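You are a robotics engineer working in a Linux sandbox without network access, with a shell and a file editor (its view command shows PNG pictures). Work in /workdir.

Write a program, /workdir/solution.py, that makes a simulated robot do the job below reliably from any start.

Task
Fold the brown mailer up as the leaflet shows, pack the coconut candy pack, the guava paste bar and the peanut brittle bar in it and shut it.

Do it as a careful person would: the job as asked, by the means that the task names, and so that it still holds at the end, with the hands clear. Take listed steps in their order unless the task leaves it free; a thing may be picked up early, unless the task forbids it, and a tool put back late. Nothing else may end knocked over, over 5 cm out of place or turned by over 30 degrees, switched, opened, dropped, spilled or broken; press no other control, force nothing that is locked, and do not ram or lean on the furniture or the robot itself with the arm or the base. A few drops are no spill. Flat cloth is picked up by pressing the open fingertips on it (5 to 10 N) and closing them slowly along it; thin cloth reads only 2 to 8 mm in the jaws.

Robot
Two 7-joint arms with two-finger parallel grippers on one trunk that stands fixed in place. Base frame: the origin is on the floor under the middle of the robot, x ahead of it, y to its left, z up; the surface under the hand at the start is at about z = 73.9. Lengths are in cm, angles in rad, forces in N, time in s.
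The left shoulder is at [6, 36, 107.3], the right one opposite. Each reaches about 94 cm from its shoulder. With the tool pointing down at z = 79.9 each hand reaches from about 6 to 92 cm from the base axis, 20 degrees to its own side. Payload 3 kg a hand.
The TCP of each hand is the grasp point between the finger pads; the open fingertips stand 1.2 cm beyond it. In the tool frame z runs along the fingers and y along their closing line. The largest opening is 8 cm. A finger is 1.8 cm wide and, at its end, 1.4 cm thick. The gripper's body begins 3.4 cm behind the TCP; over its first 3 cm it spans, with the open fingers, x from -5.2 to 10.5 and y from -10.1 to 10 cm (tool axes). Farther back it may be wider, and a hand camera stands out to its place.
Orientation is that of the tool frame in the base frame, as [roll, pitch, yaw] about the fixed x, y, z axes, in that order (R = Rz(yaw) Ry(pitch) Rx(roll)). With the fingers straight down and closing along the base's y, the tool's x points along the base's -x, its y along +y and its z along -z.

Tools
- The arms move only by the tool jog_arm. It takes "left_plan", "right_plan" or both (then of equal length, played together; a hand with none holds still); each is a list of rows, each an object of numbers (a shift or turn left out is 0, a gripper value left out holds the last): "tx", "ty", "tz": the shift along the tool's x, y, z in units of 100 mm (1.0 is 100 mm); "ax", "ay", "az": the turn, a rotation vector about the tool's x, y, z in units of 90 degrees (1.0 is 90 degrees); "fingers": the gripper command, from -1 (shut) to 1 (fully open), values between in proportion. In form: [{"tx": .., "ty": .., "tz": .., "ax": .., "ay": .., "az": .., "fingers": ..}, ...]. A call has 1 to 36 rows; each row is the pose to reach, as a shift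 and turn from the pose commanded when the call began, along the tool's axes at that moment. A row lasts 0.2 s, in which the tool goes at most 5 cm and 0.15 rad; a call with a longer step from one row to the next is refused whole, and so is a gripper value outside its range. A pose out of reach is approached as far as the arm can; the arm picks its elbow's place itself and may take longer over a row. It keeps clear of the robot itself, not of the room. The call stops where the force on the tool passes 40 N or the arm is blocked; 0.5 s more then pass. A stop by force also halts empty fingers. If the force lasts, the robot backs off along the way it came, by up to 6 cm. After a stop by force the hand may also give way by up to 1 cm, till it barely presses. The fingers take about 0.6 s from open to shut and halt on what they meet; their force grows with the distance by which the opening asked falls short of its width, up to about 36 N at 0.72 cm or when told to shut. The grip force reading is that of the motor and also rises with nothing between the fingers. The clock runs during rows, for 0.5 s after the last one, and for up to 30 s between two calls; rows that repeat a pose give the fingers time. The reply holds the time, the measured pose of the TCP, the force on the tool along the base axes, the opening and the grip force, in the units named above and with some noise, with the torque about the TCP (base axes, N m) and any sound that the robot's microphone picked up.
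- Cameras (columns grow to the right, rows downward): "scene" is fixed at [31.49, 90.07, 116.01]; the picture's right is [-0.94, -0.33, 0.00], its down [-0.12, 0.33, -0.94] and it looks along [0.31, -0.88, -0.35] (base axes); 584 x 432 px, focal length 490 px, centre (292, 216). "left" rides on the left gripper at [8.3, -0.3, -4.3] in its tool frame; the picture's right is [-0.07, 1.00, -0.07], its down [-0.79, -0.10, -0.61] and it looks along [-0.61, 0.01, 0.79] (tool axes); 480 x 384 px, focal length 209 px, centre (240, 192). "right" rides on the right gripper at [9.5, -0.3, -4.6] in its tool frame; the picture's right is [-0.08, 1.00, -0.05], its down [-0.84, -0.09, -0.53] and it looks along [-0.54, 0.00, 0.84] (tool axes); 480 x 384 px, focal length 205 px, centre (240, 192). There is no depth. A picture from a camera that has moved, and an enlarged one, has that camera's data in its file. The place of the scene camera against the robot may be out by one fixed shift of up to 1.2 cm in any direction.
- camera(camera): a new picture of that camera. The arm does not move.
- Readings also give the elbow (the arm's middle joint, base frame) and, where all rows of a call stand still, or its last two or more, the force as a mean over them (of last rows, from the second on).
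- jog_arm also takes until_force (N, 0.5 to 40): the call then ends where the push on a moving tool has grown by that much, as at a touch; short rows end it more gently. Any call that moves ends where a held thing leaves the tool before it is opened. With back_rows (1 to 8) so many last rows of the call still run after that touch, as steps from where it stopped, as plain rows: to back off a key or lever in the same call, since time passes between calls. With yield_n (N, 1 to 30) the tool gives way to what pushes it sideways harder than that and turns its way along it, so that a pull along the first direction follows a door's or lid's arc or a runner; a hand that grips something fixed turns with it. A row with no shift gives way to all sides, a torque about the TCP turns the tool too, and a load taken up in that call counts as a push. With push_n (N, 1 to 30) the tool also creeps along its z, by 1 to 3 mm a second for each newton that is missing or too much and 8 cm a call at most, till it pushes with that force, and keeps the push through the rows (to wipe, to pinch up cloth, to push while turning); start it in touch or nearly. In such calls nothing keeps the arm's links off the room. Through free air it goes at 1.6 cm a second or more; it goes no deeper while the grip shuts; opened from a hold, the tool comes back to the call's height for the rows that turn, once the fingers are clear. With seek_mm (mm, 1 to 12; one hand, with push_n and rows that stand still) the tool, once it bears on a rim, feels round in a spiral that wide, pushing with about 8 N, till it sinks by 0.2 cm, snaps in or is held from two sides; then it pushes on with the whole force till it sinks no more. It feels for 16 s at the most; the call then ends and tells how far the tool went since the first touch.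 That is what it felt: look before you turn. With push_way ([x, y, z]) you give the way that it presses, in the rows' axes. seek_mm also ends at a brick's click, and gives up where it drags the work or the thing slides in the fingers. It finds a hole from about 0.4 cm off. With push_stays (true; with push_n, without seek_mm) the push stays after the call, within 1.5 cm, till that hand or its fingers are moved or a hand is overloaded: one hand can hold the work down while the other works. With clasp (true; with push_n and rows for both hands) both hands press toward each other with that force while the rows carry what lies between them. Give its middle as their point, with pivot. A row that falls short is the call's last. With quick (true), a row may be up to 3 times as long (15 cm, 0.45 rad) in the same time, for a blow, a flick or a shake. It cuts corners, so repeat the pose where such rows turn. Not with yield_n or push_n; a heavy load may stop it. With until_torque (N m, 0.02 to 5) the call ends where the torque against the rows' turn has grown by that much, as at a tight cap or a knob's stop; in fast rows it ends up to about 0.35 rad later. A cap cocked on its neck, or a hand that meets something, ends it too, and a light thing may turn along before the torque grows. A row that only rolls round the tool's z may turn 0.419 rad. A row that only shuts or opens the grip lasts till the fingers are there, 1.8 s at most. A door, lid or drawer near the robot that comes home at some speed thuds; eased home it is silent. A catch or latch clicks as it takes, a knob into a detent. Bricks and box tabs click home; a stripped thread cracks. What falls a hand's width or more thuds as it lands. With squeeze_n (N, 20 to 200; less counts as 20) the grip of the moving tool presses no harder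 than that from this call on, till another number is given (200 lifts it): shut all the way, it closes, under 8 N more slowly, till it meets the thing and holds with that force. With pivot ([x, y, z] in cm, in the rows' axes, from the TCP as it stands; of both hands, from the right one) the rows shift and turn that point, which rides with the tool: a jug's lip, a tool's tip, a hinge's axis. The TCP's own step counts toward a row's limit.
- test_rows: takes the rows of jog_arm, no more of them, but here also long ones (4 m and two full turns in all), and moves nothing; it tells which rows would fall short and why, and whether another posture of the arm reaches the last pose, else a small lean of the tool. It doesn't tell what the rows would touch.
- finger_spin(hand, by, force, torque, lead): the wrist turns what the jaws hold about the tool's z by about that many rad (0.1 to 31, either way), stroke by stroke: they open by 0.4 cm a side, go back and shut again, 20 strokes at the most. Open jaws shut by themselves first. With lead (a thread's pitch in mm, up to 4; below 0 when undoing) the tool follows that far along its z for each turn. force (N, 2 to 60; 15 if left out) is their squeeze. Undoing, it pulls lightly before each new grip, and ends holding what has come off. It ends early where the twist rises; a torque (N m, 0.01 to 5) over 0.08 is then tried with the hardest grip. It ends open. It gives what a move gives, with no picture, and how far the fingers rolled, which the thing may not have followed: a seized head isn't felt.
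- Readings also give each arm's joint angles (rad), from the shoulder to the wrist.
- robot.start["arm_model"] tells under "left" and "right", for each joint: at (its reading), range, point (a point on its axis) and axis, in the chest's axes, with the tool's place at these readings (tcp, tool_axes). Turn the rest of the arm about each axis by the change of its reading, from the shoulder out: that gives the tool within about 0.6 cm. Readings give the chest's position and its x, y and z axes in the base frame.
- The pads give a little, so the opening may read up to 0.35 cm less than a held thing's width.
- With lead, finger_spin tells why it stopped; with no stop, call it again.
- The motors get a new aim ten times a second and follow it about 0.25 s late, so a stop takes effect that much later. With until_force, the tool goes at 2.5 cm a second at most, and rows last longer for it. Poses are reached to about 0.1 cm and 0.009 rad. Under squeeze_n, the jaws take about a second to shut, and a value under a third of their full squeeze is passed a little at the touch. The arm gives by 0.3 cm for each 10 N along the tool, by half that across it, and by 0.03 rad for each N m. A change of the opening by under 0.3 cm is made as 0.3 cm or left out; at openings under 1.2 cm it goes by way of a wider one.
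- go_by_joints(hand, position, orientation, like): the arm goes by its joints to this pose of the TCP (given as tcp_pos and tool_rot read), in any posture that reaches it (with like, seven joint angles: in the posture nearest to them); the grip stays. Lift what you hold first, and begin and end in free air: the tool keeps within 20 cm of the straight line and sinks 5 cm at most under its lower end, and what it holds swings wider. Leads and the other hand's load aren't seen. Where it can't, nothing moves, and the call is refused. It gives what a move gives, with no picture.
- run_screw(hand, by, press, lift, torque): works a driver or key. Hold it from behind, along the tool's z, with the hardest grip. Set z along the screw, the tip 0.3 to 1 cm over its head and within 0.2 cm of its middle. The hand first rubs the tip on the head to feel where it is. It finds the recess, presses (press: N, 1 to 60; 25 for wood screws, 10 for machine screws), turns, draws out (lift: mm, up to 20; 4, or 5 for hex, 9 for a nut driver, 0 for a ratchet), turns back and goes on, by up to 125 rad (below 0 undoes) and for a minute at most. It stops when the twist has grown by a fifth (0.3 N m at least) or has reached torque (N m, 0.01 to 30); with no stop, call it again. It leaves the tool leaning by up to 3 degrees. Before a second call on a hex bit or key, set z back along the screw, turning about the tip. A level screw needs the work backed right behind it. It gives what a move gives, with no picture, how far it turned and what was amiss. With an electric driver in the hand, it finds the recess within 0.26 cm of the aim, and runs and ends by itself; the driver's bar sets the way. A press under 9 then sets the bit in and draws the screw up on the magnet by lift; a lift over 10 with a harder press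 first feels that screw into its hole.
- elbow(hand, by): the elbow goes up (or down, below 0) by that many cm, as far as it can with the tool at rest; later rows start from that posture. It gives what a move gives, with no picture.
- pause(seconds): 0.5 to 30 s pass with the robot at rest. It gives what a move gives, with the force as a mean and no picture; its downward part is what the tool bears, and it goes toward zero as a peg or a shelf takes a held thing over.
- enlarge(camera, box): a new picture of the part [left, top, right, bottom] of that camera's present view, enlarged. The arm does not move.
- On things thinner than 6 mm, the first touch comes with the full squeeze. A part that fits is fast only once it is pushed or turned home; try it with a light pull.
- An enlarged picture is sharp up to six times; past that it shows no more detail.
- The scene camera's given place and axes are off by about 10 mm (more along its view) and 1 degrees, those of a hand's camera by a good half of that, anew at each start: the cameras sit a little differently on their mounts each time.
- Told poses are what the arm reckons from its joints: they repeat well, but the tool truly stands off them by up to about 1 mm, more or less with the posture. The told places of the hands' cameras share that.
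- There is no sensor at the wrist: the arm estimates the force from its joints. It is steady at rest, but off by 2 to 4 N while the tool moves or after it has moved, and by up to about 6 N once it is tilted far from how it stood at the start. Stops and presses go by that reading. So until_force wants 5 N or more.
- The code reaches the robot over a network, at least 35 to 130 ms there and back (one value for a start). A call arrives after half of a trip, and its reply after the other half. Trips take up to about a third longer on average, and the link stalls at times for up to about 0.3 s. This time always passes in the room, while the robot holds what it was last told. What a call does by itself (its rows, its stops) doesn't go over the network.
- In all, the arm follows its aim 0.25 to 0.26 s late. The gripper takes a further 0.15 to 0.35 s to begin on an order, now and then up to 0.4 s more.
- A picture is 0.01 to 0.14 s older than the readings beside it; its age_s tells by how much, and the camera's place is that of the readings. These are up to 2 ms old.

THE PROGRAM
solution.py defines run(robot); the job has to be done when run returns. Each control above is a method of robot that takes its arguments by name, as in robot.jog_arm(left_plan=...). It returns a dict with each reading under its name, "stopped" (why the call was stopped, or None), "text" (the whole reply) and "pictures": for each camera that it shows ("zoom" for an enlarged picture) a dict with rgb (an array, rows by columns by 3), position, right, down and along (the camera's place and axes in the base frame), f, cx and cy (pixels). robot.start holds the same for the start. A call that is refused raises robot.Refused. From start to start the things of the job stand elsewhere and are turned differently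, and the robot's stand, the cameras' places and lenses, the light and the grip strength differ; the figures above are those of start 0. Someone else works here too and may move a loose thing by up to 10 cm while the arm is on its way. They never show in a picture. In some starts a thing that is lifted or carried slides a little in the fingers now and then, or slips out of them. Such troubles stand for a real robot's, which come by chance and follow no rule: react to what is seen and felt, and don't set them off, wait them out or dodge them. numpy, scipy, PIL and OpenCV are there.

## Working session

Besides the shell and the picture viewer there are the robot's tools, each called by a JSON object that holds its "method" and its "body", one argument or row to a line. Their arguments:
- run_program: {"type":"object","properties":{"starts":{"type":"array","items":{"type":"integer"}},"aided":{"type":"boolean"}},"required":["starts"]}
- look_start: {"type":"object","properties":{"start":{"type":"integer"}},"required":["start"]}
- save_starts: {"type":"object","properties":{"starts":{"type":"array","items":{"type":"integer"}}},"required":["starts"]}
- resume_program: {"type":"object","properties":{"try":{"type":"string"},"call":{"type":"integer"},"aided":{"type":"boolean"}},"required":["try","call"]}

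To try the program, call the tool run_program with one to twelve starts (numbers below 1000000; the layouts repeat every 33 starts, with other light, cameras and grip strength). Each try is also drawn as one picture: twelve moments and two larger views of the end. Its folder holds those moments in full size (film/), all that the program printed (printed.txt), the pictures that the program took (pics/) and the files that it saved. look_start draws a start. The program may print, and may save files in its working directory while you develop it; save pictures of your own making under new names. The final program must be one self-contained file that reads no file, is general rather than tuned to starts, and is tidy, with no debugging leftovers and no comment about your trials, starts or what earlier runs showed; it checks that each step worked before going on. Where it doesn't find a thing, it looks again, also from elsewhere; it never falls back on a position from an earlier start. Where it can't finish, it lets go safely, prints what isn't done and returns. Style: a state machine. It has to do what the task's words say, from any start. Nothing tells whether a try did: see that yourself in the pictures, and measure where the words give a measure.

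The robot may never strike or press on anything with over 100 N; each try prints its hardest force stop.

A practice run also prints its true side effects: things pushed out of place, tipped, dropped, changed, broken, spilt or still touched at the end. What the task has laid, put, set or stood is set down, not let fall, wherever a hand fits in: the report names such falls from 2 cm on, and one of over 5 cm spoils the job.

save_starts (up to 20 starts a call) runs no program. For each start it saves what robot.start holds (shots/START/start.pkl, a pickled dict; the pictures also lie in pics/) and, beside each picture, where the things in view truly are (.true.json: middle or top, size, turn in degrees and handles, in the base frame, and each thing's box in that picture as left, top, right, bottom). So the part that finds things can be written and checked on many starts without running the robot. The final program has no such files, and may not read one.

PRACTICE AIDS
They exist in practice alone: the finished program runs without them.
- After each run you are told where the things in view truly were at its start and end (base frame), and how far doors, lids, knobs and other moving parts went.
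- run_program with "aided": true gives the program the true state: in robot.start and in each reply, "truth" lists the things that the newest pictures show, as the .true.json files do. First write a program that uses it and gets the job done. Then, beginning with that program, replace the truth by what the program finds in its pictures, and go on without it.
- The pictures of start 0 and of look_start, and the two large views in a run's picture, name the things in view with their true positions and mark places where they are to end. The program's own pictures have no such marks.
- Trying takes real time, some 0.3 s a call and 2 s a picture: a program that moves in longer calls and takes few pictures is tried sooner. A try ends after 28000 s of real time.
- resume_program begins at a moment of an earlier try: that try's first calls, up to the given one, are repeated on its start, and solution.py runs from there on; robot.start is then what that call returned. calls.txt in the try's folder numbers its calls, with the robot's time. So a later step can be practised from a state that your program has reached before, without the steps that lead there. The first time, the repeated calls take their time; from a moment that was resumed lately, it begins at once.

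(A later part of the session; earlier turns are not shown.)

```bash
cd /workdir && wc -l src/*.py && cat src/a_geom.py src/b_model.py
```

```text
   85 src/a_geom.py
   94 src/b_model.py
  314 src/c_vision.py
  173 src/d_arms.py
  156 src/e_plan.py
  827 src/f_job.py
 1649 total
"""Folds the brown mailer, packs three sweets into it and shuts it.

The job is a state machine (class Job). Lengths are in cm and angles in degrees.

Mailer frame: the origin lies on the table under the middle of the mailer's base,
x runs to the right, y toward the lid and z up. Moves are written for the right
hand working on the right side; they are mirrored for the left hand.
"""
import contextlib
import copy
import itertools
from collections import Counter, namedtuple

import cv2
import numpy as np
from scipy.spatial.transform import Rotation

HANDS = ("left", "right")
OTHER = {"left": "right", "right": "left"}
SIDE = {"left": -1, "right": 1}
COCONUT, GUAVA, PEANUT = SWEETS = ("coconut candy pack", "guava paste bar", "peanut brittle bar")


class Trouble(Exception):
    """A step did not have the result that it should have."""


# ---------------------------------------------------------------- geometry

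X, Y, Z = np.eye(3)


def rot(axis, degrees):
    return Rotation.from_rotvec(np.asarray(axis, float) * np.radians(degrees)).as_matrix()


def pose(position, axes=np.eye(3)):
    result = np.eye(4)
    result[:3, :3], result[:3, 3] = axes, position
    return result


def hinge(point, axis, degrees):
    """The turn about an axis through a point."""
    turn = rot(axis, degrees)
    return pose(point - turn @ point, turn)


def apply(frame, points):
    return np.asarray(points, float) @ frame[:3, :3].T + frame[:3, 3]


def raised(frame, by):
    return pose([0, 0, by]) @ frame


def distance(a, b):
    """The shift and the turn (rad) between two poses."""
    turn = Rotation.from_matrix(a[:3, :3].T @ b[:3, :3])
    return np.linalg.norm(a[:3, 3] - b[:3, 3]), turn.magnitude()


def blend(a, b, share):
    turn = Rotation.from_matrix(a[:3, :3].T @ b[:3, :3]).as_rotvec()
    axes = a[:3, :3] @ Rotation.from_rotvec(turn * share).as_matrix()
    return pose(a[:3, 3] + share * (b[:3, 3] - a[:3, 3]), axes)


def cos_sin(degrees):
    return np.cos(np.radians(degrees)), np.sin(np.radians(degrees))


def wrapped(degrees):
    return (degrees + 180) % 360 - 180


def at_height(points, z):
    points = np.asarray(points, float)
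    return np.concatenate([points, np.full(points.shape[:-1] + (1,), z)], -1)


def rectangle(left, right, low, high):
    return [(left, low), (right, low), (right, high), (left, high)]


# ---------------------------------------------------------------- shapes
# A thing's state is a dict: x, y, z, yaw, and its fold angles or its size.

CARD = 0.3
SWEET_HEIGHT = 1.65


class Slab:
    """A flat outline of some thickness, with points and outward normals along its rim."""

    def __init__(self, corners, thickness=CARD, spacing=0.8):
        corners = np.array(corners, float)
        if cv2.contourArea(corners.astype(np.float32), oriented=True) < 0:
            corners = corners[::-1]
        rim, normals = [], []
        for a, b in zip(corners, np.roll(corners, -1, 0)):
            length = np.linalg.norm(b - a)
            count = max(1, round(length / spacing))
            rim += [a + (b - a) * (i + 0.5) / count for i in range(count)]
            normals += [np.array([b[1] - a[1], a[0] - b[0]]) / length] * count
        self.corners, self.thickness = corners, thickness
        self.rim, self.normals = np.array(rim), np.array(normals)


Panel = namedtuple("Panel", "parent crease outward slab")


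def mailer_panels():
    """The cutting pattern: each panel hangs on its parent, 'crease' cm along 'outward'."""
    def both_halves(half):
        return Slab(half + [(-x, y) for x, y in half[::-1]])

    front = [(0.5, -12.15), (1.05, -13.1), (9.5, -13.1), (9.5, -5.65)]
    tuck = [(8.3, 24.12), (8.3, 28.75), (8.0, 29.9), (7.15, 30.75), (6.0, 31.05)]
    ear = [(9.5, 5.95), (14.35, 5.95), (14.75, 6.4), (14.75, 11.35), (12.3, 12.75), (9.5, 12.95)]
    wing = [(8.7, 13.4), (10, 13.6), (11.3, 14.2), (12.9, 15.35), (14.2, 16.6), (15.35, 18),
            (15.35, 21.1), (8.7, 23.45)]
    inner = [(18.02, -5.4), (25.45, -5.1), (25.45, 5.1), (18.02, 5.4)]
    panels = {
        "base": Panel(None, 0, Y, both_halves([(9.82, -5.65), (9.82, 5.65)])),
        "front": Panel("base", 5.65, -Y, both_halves(front)),
        "back": Panel("base", 5.65, Y, both_halves([(9.5, 5.65), (9.5, 13.15)])),
        "lid": Panel("back", 13.15, Y, both_halves([(8.7, 13.15), (8.7, 24.12)])),
        "tuck": Panel("lid", 24.12, Y, both_halves(tuck)),
    }
    for side, sign in SIDE.items():
        for name, parent, crease, corners in (
                ("front ear", "front", 9.49, np.multiply(ear, [1, -1])),
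                ("back ear", "back", 9.49, ear),
                ("wing", "lid", 8.7, wing),
                ("wall", "base", 9.82, rectangle(9.82, 17.33, -5.8, 5.8)),
                ("top", f"{side} wall", 17.33, rectangle(17.33, 18.02, -5.6, 5.6)),
                ("inner", f"{side} top", 18.02, inner)):
            slab = Slab(np.multiply(corners, [sign, 1]))
            panels[f"{side} {name}"] = Panel(parent, crease, sign * X, slab)
    return panels


PANELS = mailer_panels()
SWEET = Slab(rectangle(-5, 5, -2.5, 2.5), SWEET_HEIGHT, 0.5)


def frame_of(state):
    return pose([state["x"], state["y"], state["z"]], rot(Z, state["yaw"]))


def folded(state, name, angle):
    """The state with one crease at another angle. A side wall's three creases go together."""
    return {**state, **{name.replace("wall", panel): angle for panel in ("wall", "top", "inner")}}


def panel_frames(state):
    """For each panel, the frame that takes it from the flat pattern to where it stands."""
    frames = {None: frame_of(state)}
    for name, panel in PANELS.items():
        crease = panel.crease * panel.outward + CARD / 2 * Z
        axis = [panel.outward[1], -panel.outward[0], 0]
        frames[name] = frames[panel.parent] @ hinge(crease, axis, state.get(name, 0))
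    return frames


def mailer_shape(state):
    frames = panel_frames(state)
    return [(frames[name], panel.slab) for name, panel in PANELS.items()]


def sweet_shape(state):
    return [(frame_of(state) @ np.diag([state["length"] / 10, state["width"] / 5, 1, 1]), SWEET)]


def footprint(shape):
    return [apply(frame, at_height(slab.corners, 0))[:, :2] for frame, slab in shape]
```

```bash
cd /workdir && cat src/d_arms.py src/e_plan.py
```

```text
# ---------------------------------------------------------------- moving

TIP = 1.2
FINGER_HALF_WIDTH, FINGER_THICKNESS = 0.86, 1.33
SHOULDER = {"left": np.array([6.0, 36.0]), "right": np.array([6.0, -36.0])}
NEAR_REACH, FAR_REACH = 28.5, 80.0
HAND_OUTLINE = np.array([(11, 0, 0), (2.6, 10.2, 0), (-2.6, 10.2, 0), (-5.2, 0, 0),
                         (-2.6, -10.2, 0), (2.6, -10.2, 0)])
CAMERA_SIDE, BLIND_SIDE = (FINGER_HALF_WIDTH, 0, 0), (-FINGER_HALF_WIDTH, 0, 0)


def facing(yaw, lean=0, nod=0):
    """Fingers down, the camera to the front (yaw 0) or outward (yaw 90).

    'lean' tips the wrist outward and 'nod' tips it to the front.
    """
    return rot(X, nod) @ rot(Y, lean) @ rot(Z, yaw) @ np.column_stack([-Y, -X, -Z])


def tool_at(point, axes, spot=(0, 0, 0)):
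    """The tool pose that puts 'spot' (tool axes, from between the fingertips) on a point."""
    return pose(point - axes @ (spot + TIP * Z), axes)


def mirrored(hand, tool):
    return tool if hand == "right" else np.diag([-1, 1, 1, 1]) @ tool @ np.diag([1, -1, 1, 1])


def reach_of(hand, point):
    return np.linalg.norm(point[..., :2] - SHOULDER[hand], axis=-1)


def easy_yaw(hand, point):
    """Where the camera points when the wrist is in the middle of its range."""
    x, y = point[:2] - SHOULDER[hand]
    return np.degrees(np.arctan2(y, x)) - 135 * SIDE[hand]


def twist_of(hand, tool):
    return wrapped(np.degrees(np.arctan2(tool[1, 0], tool[0, 0])) - easy_yaw(hand, tool[:3, 3]))


class Arms:
    """Moves the tools through poses in the base frame."""

    def __init__(self, robot):
        self.robot, self.reading = robot, robot.start
        self.aim, self.held = {}, {}
        self.take_bearings(*HANDS)

    def take_bearings(self, *hands):
        """Reckons the next moves from where these tools really are."""
        self.aim.update({hand: self.measured(hand) for hand in hands})

    def measured(self, hand):
        axes = Rotation.from_euler("xyz", self.reading[f"{hand}_tool_rot"]).as_matrix()
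        return pose(self.reading[f"{hand}_tcp_pos"], axes)

    def give(self, hand):
        """How far the tool is kept from going down to its aim."""
        return self.measured(hand)[2, 3] - self.aim[hand][2, 3]

    def opening(self, hand):
        return self.reading[f"{hand}_width"]

    def wait(self, seconds):
        self.reading = self.robot.pause(seconds=seconds)

    def picture(self, hand):
        return self.robot.camera(camera=hand)["pictures"][hand]

    def row(self, hand, tool, opening):
        change = np.linalg.inv(self.aim[hand]) @ tool
        turn = Rotation.from_matrix(change[:3, :3]).as_rotvec() / (np.pi / 2)
        row = dict(zip(("tx", "ty", "tz", "ax", "ay", "az"), map(float, [*change[:3, 3] / 10, *turn])))
        if opening is not None:
            row["fingers"] = float(np.clip(opening / 4 - 1, -1, 1))
        return row

    def move(self, ways, jaws=None, step=3.0, turn=0.14, halts=3, **options):
        """Leads each hand through its poses. 'jaws' and 'step' hold for all poses or are given for each."""
        count = max(map(len, ways.values()))
        ways = {hand: [self.aim[hand], *way] + [way[-1]] * (count - len(way)) for hand, way in ways.items()}
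        rows = []
        for i in range(count):
            gaps = [distance(way[i], way[i + 1]) for way in ways.values()]
            opening, stride = (value[i] if np.ndim(value) else value for value in (jaws, step))
            parts = max(1, int(np.ceil(np.max(np.divide(gaps, [stride, turn])) - 1e-6)))
            rows += [({hand: blend(way[i], way[i + 1], (j + 1) / parts) for hand, way in ways.items()}, opening, stride)
                     for j in range(parts)]
        while rows:
            batch = rows[:36]
            plans = {f"{hand}_plan": [self.row(hand, tools[hand], opening) for tools, opening, _ in batch]
                     for hand in ways}
            self.reading = self.robot.jog_arm(**plans, **options)
            stop = self.reading["stopped"] or next(
                (f"{key}: {why}" for key, why in self.reading.items() if "out of reach" in key), None)
            if stop:
                if not self.get_over(stop, ways) or not halts:
                    raise Trouble(stop)
                tools, jaws, step = zip(*rows[int(stop.split("row ")[1].split()[0]) - 1:])
                return self.move({hand: [each[hand] for each in tools] for hand in ways}, jaws, step, turn, halts - 1,
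                                 **options)
            self.aim.update(batch[-1][0])
            rows = rows[len(batch):]

    def get_over(self, stop, moving):
        """Takes stock after a call was stopped, and tells whether the move may go on."""
        hand = next((hand for hand in HANDS if f"({hand} hand)" in stop), None)
        self.take_bearings(*moving)
        if hand and "left the tool" in stop:
            still_pinched = self.held.get(hand) not in SWEETS and self.pinches(hand)
            return still_pinched or not self.held.pop(hand, None)
        if "passed its limit" in stop:
            for resting in set(HANDS) - set(moving):
                wanted = self.aim[resting]
                self.take_bearings(resting)
                if resting == hand and distance(wanted, self.aim[hand])[0] < 1.5:
                    self.go(hand, wanted, step=0.2)
                    return True
        return False

    def pinches(self, hand):
        """Whether the shut jaws have one sheet of card between them."""
        return 0.12 < self.opening(hand) < 0.5

    def go(self, hand, way, jaws=None, **options):
        self.move({hand: [way] if isinstance(way, np.ndarray) else way}, jaws, **options)

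    def approach(self, hand, way, jaws=None, **options):
        """Goes briskly, but slowly on the last leg, where the fingers come near the work."""
        self.go(hand, way, jaws, step=[3.0] * (len(way) - 1) + [0.6], **options)

    def lift(self, hand, by, **options):
        self.go(hand, raised(self.aim[hand], by), **options)

    def touch_down(self, hand):
        """Lowers the tool till something bears it, and leaves it there without a push."""
        self.take_bearings(hand)
        for _ in range(8):
            self.lift(hand, -0.3, step=0.15)
            if self.give(hand) > 0.15:
                self.lift(hand, self.give(hand))
                return
        raise Trouble(f"the {hand} hand does not meet the table")

    def set_jaws(self, hand, *openings, **options):
        self.go(hand, [self.aim[hand]] * len(openings), openings, **options)

    def unwind(self, hand, height):
        """Takes an arm whose wrist has flipped over back to a posture like its first."""
        joints = self.reading[f"{hand}_joint angles"]
        if joints[5] > -0.2 and abs(joints[4]) < 2.7:
            return
        with contextlib.suppress(Trouble):
            self.lift(hand, max(0, height - self.aim[hand][2, 3]))
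        self.reading = self.robot.go_by_joints(
            hand=hand, position=[42, -30 * SIDE[hand], float(height)], orientation=[np.pi, 0, np.pi],
            like=list(self.robot.start[f"{hand}_joint angles"]))
        self.take_bearings(hand)

    def route(self, hand, goal):
        """A way to a far pose that keeps off the shoulder and within the wrist's range."""
        start, way = self.aim[hand], []
        twists = twist_of(hand, start), twist_of(hand, goal)
        for share in (0.25, 0.5, 0.75):
            point = start[:3, 3] + share * (goal[:3, 3] - start[:3, 3])
            stretch = max(1, NEAR_REACH / reach_of(hand, point))
            point[:2] = SHOULDER[hand] + stretch * (point[:2] - SHOULDER[hand])
            way.append(pose(point, facing(90 + easy_yaw(hand, point) + np.interp(share, [0, 1], twists))))
        return way + [goal]


# ---------------------------------------------------------------- planning

WALL = 7.45
FRONT_CREASE, BACK_CREASE = -5.65, 5.65
GRIP_X = 7.5
OVERHANG = 2.9
BLANK_RIM = at_height(np.concatenate([panel.slab.rim[::3] for panel in PANELS.values()]), 0)


def zone(half):
    return Slab(half + [(-x, y) for x, y in half[::-1]], spacing=2)


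LOW_ZONE = zone([(15, -13), (27, -6), (29, 3), (29, 14), (16, 23), (8, 31)])
HIGH_ZONE = zone([(45, -8), (45, 18), (25, 23), (12, 25), (8, 32)])


class Table:
    """The table's near edge, its outline and the room between the tall things on it."""

    def __init__(self, views, mailer, sweets):
        self.z = mailer["z"]
        self.slope, self.offset = find_table_edge(views, self.z)
        things = [mailer_shape(mailer), *map(sweet_shape, sweets.values())]
        flat = bare_table(views, self.z) | (Grid.away_from(Grid.drawn(footprint(sum(things, [])))) < 1.5)
        flat &= self.depth(Grid.POINTS) > 0
        flat = cv2.morphologyEx(flat.astype(np.uint8), cv2.MORPH_CLOSE, np.ones((5, 5))) > 0
        self.inside = Grid.away_from(~flat)
        tall = ~flat & (self.depth(Grid.POINTS) > 22)
        self.room = Grid.away_from(tall) - Grid.away_from(~tall)

    def depth(self, points):
        """How far points lie behind the near edge."""
        return (points[..., 0] - self.slope * points[..., 1] - self.offset) / np.hypot(1, self.slope)

    def crowding(self, points, wanted):
        return max(0, wanted - Grid.least(self.room, points))

    def work_place(self):
        """Where both arms have room to fold the mailer."""
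        def cost(place):
            frame = frame_of(place)
            feet = self.depth(apply(frame, [(-10, -6, 0), (10, -6, 0), (-24, 2, 0), (24, 2, 0)]))
            strain = sum(max(0, reach_of(hand, apply(frame, [2 * sign, 25, 0])) - 76)
                         + max(0, 28 - reach_of(hand, apply(frame, [15 * sign, -8, 0]))) for hand, sign in SIDE.items())
            return (0.5 * abs(place["x"] - 44) + 0.3 * abs(place["y"] + 2) + 0.3 * abs(place["yaw"] + 90)
                    + 10 * strain + 15 * max(0, 1.5 - feet.min())
                    + 6 * self.crowding(apply(frame, at_height(HIGH_ZONE.rim, 0)), 2))

        return min(({"x": x, "y": y, "z": self.z, "yaw": yaw} for x in range(38, 54)
                    for y in range(-24, 13, 2) for yaw in range(-102, -77, 4)), key=cost)

    def edge_place(self, work):
        """Where the front wall juts over the edge so that a finger gets under it, and whose finger."""
        options = []
        for hand, y, yaw in itertools.product(HANDS, range(-26, 27, 2), range(-106, -73, 4)):
            point = np.array([self.slope * y + self.offset, y, self.z])
            frame = pose(point, rot(Z, yaw)) @ pose([-GRIP_X * SIDE[hand], WALL - FRONT_CREASE - OVERHANG, 0])
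            feet = self.depth(apply(frame, [(-10, -6, 0), (10, -6, 0)]))
            own_side = max(-SIDE[hand] * y, GRIP_X - SIDE[hand] * work["y"])
            cost = (0.3 * np.hypot(frame[0, 3] - work["x"], frame[1, 3] - work["y"]) + 0.2 * abs(yaw - work["yaw"])
                    + 4 * max(0, 2.5 - feet.min()) + 4 * max(0, 37 - reach_of(hand, point)) + 2 * max(0, own_side - 9)
                    + 6 * self.crowding(apply(frame, BLANK_RIM), 2.5))
            options.append((cost, hand, {"x": frame[0, 3], "y": frame[1, 3], "z": self.z, "yaw": yaw}))
        return min(options, key=lambda option: option[0])[1:]

    def slide_path(self, start, goal):
        """Places of the blank from start to goal that keep it on the table and off other things."""
        def cost(path):
            frames = [frame_of(place) for place in path]
            rims = [apply(frame, BLANK_RIM) for frame in frames]
            return (len(path) + 5 * sum(self.crowding(rim, 2.5) ** 2 for rim in rims)
                    + 0.1 * sum(max(0, -4 - self.depth(rim).min()) for rim in rims)
                    + 5 * sum(max(0, 8 - self.depth(apply(frame, 4.4 * Y))) for frame in frames))

        paths = [places_between(start, goal)]
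        middle = places_between(start, goal, 2)[1]
        for x, y in itertools.product(range(-12, 13, 6), range(-18, 19, 6)):
            via = {"x": middle["x"] + x, "y": middle["y"] + y}
            for stops in ([{**middle, **via}], [{**start, **via}, {**goal, **via}]):
                stops = [start, *stops, goal]
                paths.append([start] + [p for a, b in zip(stops, stops[1:]) for p in places_between(a, b)[1:]])
        return min(paths, key=cost)

    def stroke(self, path):
        """The pair of inner corners by which two fingertips take the blank farthest along a path.

        Gives the number of places reached and, for each hand, its corner and its yaw.
        """
        frames, options = [frame_of(place) for place in path], []
        for corner in itertools.product((-1, 1), repeat=2):
            grips, scores = {}, []
            for hand in HANDS:
                choices = [(np.multiply(corner, SIDE[hand]), yaw) for yaw in (0, 90, 180, 270)]
                ratings = [self.rate_grip(hand, frames, *choice) for choice in choices]
                scores.append(max(ratings))
                grips[hand] = choices[ratings.index(max(ratings))]
            options.append((min(count for count, _ in scores), sum(ease for _, ease in scores), grips))
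        count, _, grips = max(options, key=lambda option: option[:2])
        return count, grips

    def rate_grip(self, hand, frames, corner, yaw):
        strains = []
        for frame in frames:
            tool = frame @ corner_tool(corner, yaw, 0, 0)
            crossed = SIDE[hand] * (tool[1, 3] - frame[1, 3])
            twist, crowding = abs(twist_of(hand, tool)), self.crowding(apply(tool, HAND_OUTLINE), 4)
            if not NEAR_REACH < reach_of(hand, tool[:3, 3]) < FAR_REACH or crossed > -2 or twist > 145 or crowding > 4:
                break
            strains.append(twist / 30 + crowding + crossed / 4)
        return len(strains), -max(strains, default=0)

    def sweet_grip(self, hand, sweet, others, shift=0.0):
        """The frame in which to take a sweet (x toward the camera), and the room for the fingers."""
        away = Grid.away_from(Grid.drawn(footprint(sum(map(sweet_shape, others), []))))
        options = []
        for flip in (0, 180):
            frame = frame_of(sweet) @ pose([0, 0, 0], rot(Z, flip)) @ pose([shift, 0, 0])
            tool = frame @ tool_at([0, 0, 0], facing(90))
            fingers = min(1.0, Grid.least(away, apply(frame, at_height(rectangle(-1, 1, -5.7, 5.7), 0))))
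            twist = abs(twist_of(hand, tool))
            cost = twist / 90 + 50 * (twist > 150) + self.crowding(apply(tool, HAND_OUTLINE), 3) - 3 * fingers
            options.append((cost, frame, fingers))
        return min(options, key=lambda option: option[0])[1:]

    def parking_place(self, hand, sweet, others, needed):
        """The nearest free spot for a sweet outside the room that is needed."""
        away = Grid.away_from(Grid.drawn(footprint(sum(map(sweet_shape, others), []))))
        reach = reach_of(hand, Grid.POINTS)
        margins = [Grid.away_from(needed) - 8, self.inside - 7, away - 10, (self.room - 13) / 2,
                   reach - NEAR_REACH - 6, FAR_REACH - 8 - reach]
        way = np.linalg.norm(Grid.POINTS - [sweet["x"], sweet["y"]], axis=-1)
        score = np.minimum(np.min(margins, 0), 0) - 0.02 * way
        return Grid.POINTS[np.unravel_index(score.argmax(), score.shape)]


def places_between(a, b, count=None):
    change = {"x": b["x"] - a["x"], "y": b["y"] - a["y"], "yaw": wrapped(b["yaw"] - a["yaw"])}
    count = count or 1 + int(np.hypot(np.hypot(change["x"], change["y"]) / 2, change["yaw"] / 5))
    return [{**a, **{key: a[key] + change[key] * i / count for key in change}} for i in range(count + 1)]


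def corner_tool(corner, yaw, gap, z):
    """Shut fingertips in the flat blank's inner corner between an ear and a side wall."""
    half = (FINGER_HALF_WIDTH, FINGER_THICKNESS) if yaw % 180 else (FINGER_THICKNESS, FINGER_HALF_WIDTH)
    return tool_at([*corner * (np.add([14.75, 5.8], half) + 0.15 + gap), z], facing(yaw))


def room_needed(path, work):
    """The part of the table that the blank and the hands pass over."""
    places = path + places_between(path[-1], work)
    swept = [corners for place in places for corners in footprint(mailer_shape(place))]
    hands = apply(frame_of(work), at_height(LOW_ZONE.corners, 0))[:, :2]
    return Grid.drawn(swept + [hands])
```

```bash
cd /workdir && sed -n 1,420p src/f_job.py
```

```text
# ---------------------------------------------------------------- the job

LID_LENGTH = 10.97
POSE_DOUBT = {"x": 0.5, "y": 0.5, "yaw": 2}
STATIONS = ((22, 60, 108, facing(180, nod=15)), (18, 48, 106, facing(90)), (31, 42, 119, facing(0, nod=-22)))
OUTER_STATIONS = ((38, 52, 116, facing(0, nod=-10)), (50, 40, 118, facing(0, nod=-22)))
PARTS = ("back wall", "left ears", "right ears", "left wall", "right wall", *SWEETS,
         "left wing", "right wing", "lid")
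TRIES = 4


def lid_frame(lid):
    """On the lid's crease of the formed tray, with z along the lid."""
    return pose([0, BACK_CREASE, 7.65], rot(X, lid))


def tuck_frame(lid, tuck):
    return lid_frame(lid) @ pose([0, 0, LID_LENGTH], rot(X, tuck))


class Job:
    """Each state is a method that does one step, checks it and returns the next state.

    A state whose check fails raises Trouble. The hands then get clear and the step is tried again.
    """

    def __init__(self, robot):
        self.robot, self.arms = robot, Arms(robot)
        self.tones, self.mounts, self.survey_views = {}, {}, []
        self.mailer, self.sweets, self.table = None, {}, None
        self.work = self.edge = self.path = None
        self.first = self.holder = self.hold = None
        self.pending = self.last_look = self.last_grip = None
        self.done, self.failures = set(), Counter()

    def run(self):
        state = self.survey
        while state:
            try:
                state = state()
            except (Trouble, self.robot.Refused) as trouble:
                print(f"{state.__name__}: {trouble}")
                state = self.after_failure(state)
        undone = [part for part in PARTS if part not in self.done]
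        print(f"Not done: {', '.join(undone)}." if undone else "The mailer is packed and shut.")

    def after_failure(self, state):
        if state == self.give_up:
            return None
        self.failures[state.__name__] += 1
        if self.failures[state.__name__] >= TRIES:
            return self.give_up
        if state in (self.survey, self.feel_table, self.plan_slide):
            self.pending = self.survey
        elif state in (self.park_sweet, self.slide_blank, self.lift_front):
            self.pending = self.plan_slide
        elif state not in (self.recover, self.take_front):
            self.pending = state
        return self.recover

    def finish(self, part):
        self.done.add(part)
        self.failures.clear()

    # -- poses

    def at(self, hand, point, axes, spot=(0, 0, 0), on=np.eye(4)):
        """A tool pose in the mailer's frame, or in a frame 'on' it."""
        return frame_of(self.mailer) @ mirrored(hand, on @ tool_at(point, axes, spot))

    def overhead(self, hand, aside, ahead, z, axes):
        return pose([0, 0, 0], rot(Z, -90)) @ mirrored(hand, tool_at([aside, ahead, z], axes))

    def ready(self, hand):
        """Beside and above the mailer, with the camera on it."""
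        return self.at(hand, [18, -3, 21], facing(60))

    def aside(self, hand):
        return self.at(hand, [28, -3, 24], facing(60))

    def on_front(self, hand, angle, length=4.6):
        """Round the front wall, 'length' from its crease, when it stands at that angle."""
        c, s = cos_sin(angle)
        return self.at(hand, [GRIP_X, FRONT_CREASE - length * c, CARD / 2 + length * s], facing(90, nod=90 - angle))

    def under_front(self, hand, angle, nod, opening, depth=2.4, gap=0.0):
        """With the outer finger's pad against the front wall's free edge."""
        c, s = cos_sin(angle)
        return self.at(hand, [GRIP_X, FRONT_CREASE - WALL * c - gap, WALL * s], facing(90, nod=nod),
                       (0, opening / 2, -depth))

    def on_rim(self, hand, above=0):
        """Where a hand holds the upright front wall, leaning out of the other's way."""
        return self.at(hand, [6.8, FRONT_CREASE, 5.1], facing(90, 15), (0, 0, above))

    def swung(self, tool, crease, angle):
        """A tool pose turned about the front or the back crease of the base."""
        frame = frame_of(self.mailer)
        return frame @ hinge(crease * Y + CARD / 2 * Z, X, angle) @ np.linalg.inv(frame) @ tool

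    def side_of(self, sweet):
        return "left" if sweet["y"] > self.mailer["y"] else "right"

    # -- looking

    def view(self, hand):
        self.arms.take_bearings(hand)
        view = View(self.arms.picture(hand), hand, self.tones[hand]).corrected(self.mounts[hand])
        view.ignore_floor(self.table)
        return view

    def rise(self):
        """Both empty hands straight up, over everything on the table."""
        self.arms.move({hand: [raised(tool, max(0, 106 - tool[2, 3]))] for hand, tool in self.arms.aim.items()},
                       step=4.5)

    def go_overhead(self, station, hands=HANDS):
        self.arms.move({hand: self.arms.route(hand, self.overhead(hand, *station)) for hand in hands}, 8, step=4.5)

    def track(self, views, *folds):
        """Brings the mailer's place and the angles of the named creases up to date."""
        doubt = {**POSE_DOUBT, **{fold: 5 for fold in folds}}
        mailer = dict(self.mailer)
        for _ in range(3):
            for fold in folds:
                mailer = folded(mailer, fold, fold_angle(views[0], mailer, fold))
            fit = fit_outline(mailer_shape, mailer, doubt, views)
            if fit.matched > 25 and fit.share > 0.4:
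                self.mailer = fit.state
                return
            mailer = search_mailer(views, {**self.mailer, **{key: mailer[key] for key in POSE_DOUBT}})
        raise Trouble("the mailer is not to be seen where it was")

    def look(self, hand, *folds):
        """Looks at the mailer from the hand's ready pose, unless nothing has moved since it last did."""
        reading, view = self.last_look or (None, None)
        if reading is not self.arms.reading or view.hand != hand:
            self.arms.go(hand, self.ready(hand), 8)
            view = self.view(hand)
            self.last_look = self.arms.reading, view
        self.track([view], *folds)
        return view

    def expect(self, fold, low, high):
        if not low <= self.mailer[fold] <= high:
            raise Trouble(f"the {fold} stands at {self.mailer[fold]:.0f} degrees")

    # -- holding

    def pinch(self, hand, what):
        """Shuts the jaws gently on a single sheet of card."""
        self.arms.set_jaws(hand, *np.linspace(self.arms.opening(hand), 1.3, 7)[1:])
        self.arms.set_jaws(hand, 0)
        if not self.arms.pinches(hand):
            raise Trouble(f"the {hand} hand has missed the {what}")
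        self.arms.held[hand] = what

    def let_go(self, hand, opening):
        self.arms.held.pop(hand, None)
        if self.holder == hand:
            self.holder = None
        self.arms.set_jaws(hand, opening, squeeze_n=200)

    def withdraw(self, hand):
        """Empties the hand and draws it back along its fingers, then up, as far as it gets."""
        if self.arms.held.get(hand) in SWEETS and self.arms.opening(hand) > 2:
            height = self.table.z + 16 - self.arms.aim[hand][2, 3]
            self.arms.lift(hand, height, step=1)
            self.arms.approach(hand, self.arms.route(hand, raised(self.last_grip, 14)) + [self.last_grip])
        self.let_go(hand, np.clip(self.arms.opening(hand) + 1.5, 3, 8))
        back, clear = self.arms.aim[hand] @ pose(-6 * Z), self.mailer["z"] + 22
        if self.arms.aim[hand][2, 3] < clear + 1:
            with contextlib.suppress(Trouble):
                self.arms.go(hand, [back, raised(back, max(0, clear - back[2, 3]))], step=[0.8, 1.5])

    def press_flat(self, hand, point, axes, opening):
        """Holds a flat panel down on the table."""
        self.arms.go(hand, [self.at(hand, [*point, z], axes, CAMERA_SIDE) for z in (4, 1.2, -0.3)], opening,
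                     step=[3, 0.7, 0.25])

    def stand_front_up(self, hand):
        self.arms.go(hand, [self.on_front(hand, angle, 5) for angle in (67, 78, 90)])
        self.mailer["front"] = 90
        self.holder, self.hold = hand, self.arms.aim[hand]

    def set_down(self):
        self.arms.touch_down(self.holder)
        self.hold = self.arms.aim[self.holder]

    def draw_to(self, place, *beside):
        """Draws the mailer over the table by its front wall; a hand 'beside' it goes along."""
        back = np.linalg.inv(frame_of(self.mailer))
        places = places_between(self.mailer, place)[1:]
        self.arms.move({hand: [frame_of(each) @ back @ self.arms.aim[hand] for each in places]
                        for hand in (self.holder, *beside)}, step=1)
        self.mailer, self.hold = places[-1], self.arms.aim[self.holder]

    def pinch_rim(self, hand):
        self.arms.approach(hand, [self.at(hand, [16, -7, 15], facing(75)), self.on_rim(hand, 4), self.on_rim(hand)], 3)
        self.pinch(hand, "front wall")
        self.holder, self.hold = hand, self.arms.aim[hand]

    def free(self, hand):
        """Frees this hand by giving the front wall to the other."""
        if self.holder == hand:
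            self.look(OTHER[hand])
            self.pinch_rim(OTHER[hand])
            self.let_go(hand, 3)
            self.arms.go(hand, [self.on_rim(hand, 5), self.at(hand, [18, -7, 15], facing(75))], step=[1.5, 3])
        if not self.arms.pinches(self.holder):
            raise Trouble("the front wall is no longer held")

    def hand_for(self, part):
        """The hand on a side where that part is still to do, made free to work."""
        hand = self.holder if f"{OTHER[self.holder]} {part}" in self.done else OTHER[self.holder]
        self.free(hand)
        return hand

    def locate(self, hand, name):
        """Looks for a sweet from where the hand is, then from farther off. Tells how far it has moved."""
        expected = self.sweets[name]
        seen = find_sweets([self.view(hand)], self.mailer, [name], expected)
        for station in (STATIONS[-1], *OUTER_STATIONS, STATIONS[1]):
            if seen:
                break
            self.arms.lift(hand, max(0, 106 - self.arms.aim[hand][2, 3]))
            self.go_overhead(station, [hand])
            seen = find_sweets([self.view(hand)], self.mailer, [name])
        if not seen:
            raise Trouble(f"the {name} is not to be seen")
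        self.sweets.update(seen)
        return np.hypot(seen[name]["x"] - expected["x"], seen[name]["y"] - expected["y"])

    def grip_frame(self, hand, name, shift=0.0):
        others = [state for other, state in self.sweets.items() if other != name]
        return self.table.sweet_grip(hand, self.sweets[name], others, shift)

    def pick(self, hand, name, shift=0.0, lean=0):
        """Takes a sweet by its long sides and lifts it clear of the others."""
        def above(z, lean=0):
            return self.grip_frame(hand, name, shift)[0] @ tool_at([0, 0, z], facing(90, lean))

        for _ in range(TRIES):
            self.arms.go(hand, self.arms.route(hand, above(24)), 8, step=4.5)
            if self.locate(hand, name) > 4:
                continue
            self.make_room(above(0))
            self.arms.go(hand, above(11))
            if self.locate(hand, name) < 1.2:
                break
        else:
            raise Trouble(f"the {name} does not keep its place")
        width, grip = self.sweets[name]["width"], above(0.5, lean)
        self.arms.go(hand, raised(grip, 3), min(8, width + 2.4), step=1.5)
        self.arms.go(hand, grip, step=0.5, until_force=12)
        if name == COCONUT:
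            self.arms.set_jaws(hand, *np.linspace(width, width - 2.1, 4))
        else:
            self.arms.set_jaws(hand, 0, squeeze_n=20)
        if self.arms.opening(hand) < 2.5:
            raise Trouble(f"the {name} is not between the fingers")
        self.arms.held[hand], self.last_grip = name, grip
        self.arms.lift(hand, 3.5, step=1)

    def make_room(self, tool):
        """Draws the held mailer aside if a hand at that pose would meet it."""
        if self.holder is None:
            return
        hand = Grid.away_from(Grid.drawn([apply(tool, HAND_OUTLINE)[:, :2]]))
        for shift in range(0, 19, 3):
            place = {**self.mailer, "y": self.mailer["y"] - shift * SIDE[self.holder]}
            if hand[Grid.drawn(footprint(mailer_shape(place)))].min() > 0.5:
                break
        if shift:
            self.draw_to(place)

    def release(self, hand, name):
        self.let_go(hand, min(self.sweets[name]["width"] + 0.7, 6.2))

    # -- states: after a failure

    def recover(self):
        """Gets the working hand clear, and the holding hand back to its place."""
        self.last_look = None
        if self.mailer is None:
            return self.pending
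        if self.holder and not self.arms.pinches(self.holder):
            self.holder = None
        for hand in HANDS:
            if hand != self.holder:
                self.withdraw(hand)
                self.arms.unwind(hand, self.mailer["z"] + 36)
        if self.pending in (self.survey, self.plan_slide):
            return self.pending
        self.arms.move({hand: self.arms.route(hand, self.aside(hand)) for hand in HANDS if hand != self.holder})
        if self.pending in (self.lower_lid, self.tuck_in):
            return self.pending
        if self.holder is None:
            return self.take_front
        self.arms.go(self.holder, [raised(self.hold, 0.3), self.hold], step=[0.6, 0.15])
        return self.pending

    def give_up(self):
        """Lets go of everything, with the mailer standing on the table."""
        if self.holder:
            self.withdraw(OTHER[self.holder])
            self.arms.go(self.holder, self.hold, step=0.4)
        for hand in HANDS if self.mailer else ():
            self.withdraw(hand)
        return None

    # -- states: getting ready

    def survey(self):
        """Finds the blank, and by its known outline how the hand cameras really sit."""
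        self.rise()
        pictures = []
        for station in STATIONS + (OUTER_STATIONS if self.failures else ()):
            self.go_overhead(station)
            pictures += [(self.arms.picture(hand), hand) for hand in HANDS]
        views = [View(*picture) for picture in pictures]
        self.mailer = find_blank(views, 74.0)
        self.tones = {hand: card_tone([v for v in views if v.hand == hand], self.mailer) for hand in HANDS}
        self.survey_views = [View(picture, hand, self.tones[hand]) for picture, hand in pictures]
        self.calibrate({"z": 1.5})
        return self.feel_table

    def calibrate(self, also):
        mounts = {(hand, i): doubt for hand in HANDS for i, doubt in enumerate(MOUNT_DOUBT)}
        fit = fit_outline(mailer_shape, self.mailer, {"x": 3, "y": 3, "yaw": 5, **mounts, **also},
                          self.survey_views, (16, 12, 8, 5, 3, 3))
        if fit.share < 0.6:
            raise Trouble("the pictures do not agree on where the mailer lies")
        self.mounts = {hand: mount_of(fit.state, hand) for hand in HANDS}
        self.mailer = {key: fit.state[key] for key in PIVOT}
        views = [view.corrected(self.mounts[view.hand]) for view in self.survey_views]
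        self.sweets = find_sweets(views, self.mailer, SWEETS)
        if len(self.sweets) < len(SWEETS):
            raise Trouble("not all the sweets are to be seen")
        self.table = Table(views, self.mailer, self.sweets)

    def feel_table(self):
        """Measures the table's height with the fingertips of both hands."""
        things = [mailer_shape(self.mailer), *map(sweet_shape, self.sweets.values())]
        bare = ((Grid.away_from(Grid.drawn(footprint(sum(things, [])))) > 4)
                & (self.table.inside > 4) & (self.table.room > 13))
        heights = []
        for hand in HANDS:
            spots = Grid.POINTS[bare & (reach_of(hand, Grid.POINTS) > 33) & (Grid.POINTS[..., 1] * SIDE[hand] < 0)]
            spot = spots[np.linalg.norm(spots - [46, -18 * SIDE[hand]], axis=1).argmin()]
            touch = tool_at([*spot, self.mailer["z"]], facing(90 + easy_yaw(hand, spot)))
            self.arms.approach(hand, self.arms.route(hand, raised(touch, 28)) + [raised(touch, 4), raised(touch, 0.9)], 0)
            self.arms.touch_down(hand)
            heights.append(self.arms.aim[hand][2, 3] - TIP + 0.01)
            self.arms.lift(hand, 30, step=4.5)
        if np.ptp(heights) > 0.22:
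            raise Trouble("the hands do not agree on the table's height")
        self.mailer["z"] = np.mean(heights)
        self.calibrate({})
        self.work = self.table.work_place()
        self.first, self.edge = self.table.edge_place(self.work)
        return self.plan_slide

    def plan_slide(self):
        """Looks at the table afresh and decides what to move next."""
        self.rise()
        self.go_overhead(STATIONS[-1])
        views = [self.view(hand) for hand in HANDS]
        self.mailer = find_blank(views, self.table.z)
        self.track(views)
        self.sweets.update(find_sweets(views, self.mailer, SWEETS))
        self.path = self.table.slide_path(self.mailer, self.edge)
        return self.park_sweet if self.in_the_way() else self.slide_blank

    def in_the_way(self):
        away = Grid.away_from(room_needed(self.path, self.work))
        return [name for name, sweet in self.sweets.items()
                if away[Grid.drawn(footprint(sweet_shape(sweet)))].min() < 1]

    def park_sweet(self):
        """Sets a sweet down out of the mailer's way, or first one that hems it in."""
        blocking = self.in_the_way()
        name = max(SWEETS, key=lambda name: (self.grip_frame(self.side_of(self.sweets[name]), name)[1] > 0.4,
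                                             name in blocking))
        hand, others = self.side_of(self.sweets[name]), [self.sweets[other] for other in SWEETS if other != name]
        spot = self.table.parking_place(hand, self.sweets[name], others, room_needed(self.path, self.work))
        self.pick(hand, name)
        yaw = easy_yaw(hand, spot) + np.clip(twist_of(hand, self.last_grip), -90, 90)
        place = tool_at([*spot, self.table.z + 0.55], facing(90 + yaw))
        self.arms.go(hand, self.arms.route(hand, raised(place, 3.5)), step=2)
        self.arms.go(hand, place, step=0.5)
        self.release(hand, name)
        self.arms.lift(hand, 6)
        self.sweets[name].update(x=spot[0], y=spot[1], yaw=yaw)
        return self.plan_slide

    def slide_blank(self):
        """Slides the blank toward the table's edge with a fingertip in two of its inner corners."""
        count, grips = self.table.stroke(self.path)
        if count < 2:
            raise Trouble("the hands have no room to slide the mailer")

        def tools(places, gap, *heights):
            return {hand: [frame_of(place) @ corner_tool(*grips[hand], gap, z) for place in places for z in heights]
                    for hand in HANDS}

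        above = tools([self.mailer], 0.5, 29, 9)
        self.arms.move({hand: self.arms.route(hand, high) + [low] for hand, (high, low) in above.items()}, 0, step=4.5)
        self.track([self.view(hand) for hand in HANDS])
        if len(places_between(self.mailer, self.path[0])) > 2:
            raise Trouble("the mailer has been moved")
        self.arms.move(tools([self.mailer], 0.5, 2.5), step=1.5)
        self.arms.move(tools([self.mailer], 0.5, 0.08), step=0.4, until_force=12)
        self.arms.move(tools([self.mailer] + self.path[1:count], 0, 0.08), step=1.2)
        self.mailer = dict(self.path[count - 1])
        self.arms.move(tools([self.mailer], 0.4, 0.1, 6))
        return self.lift_front if count == len(self.path) else self.plan_slide

    # -- states: the tray
```

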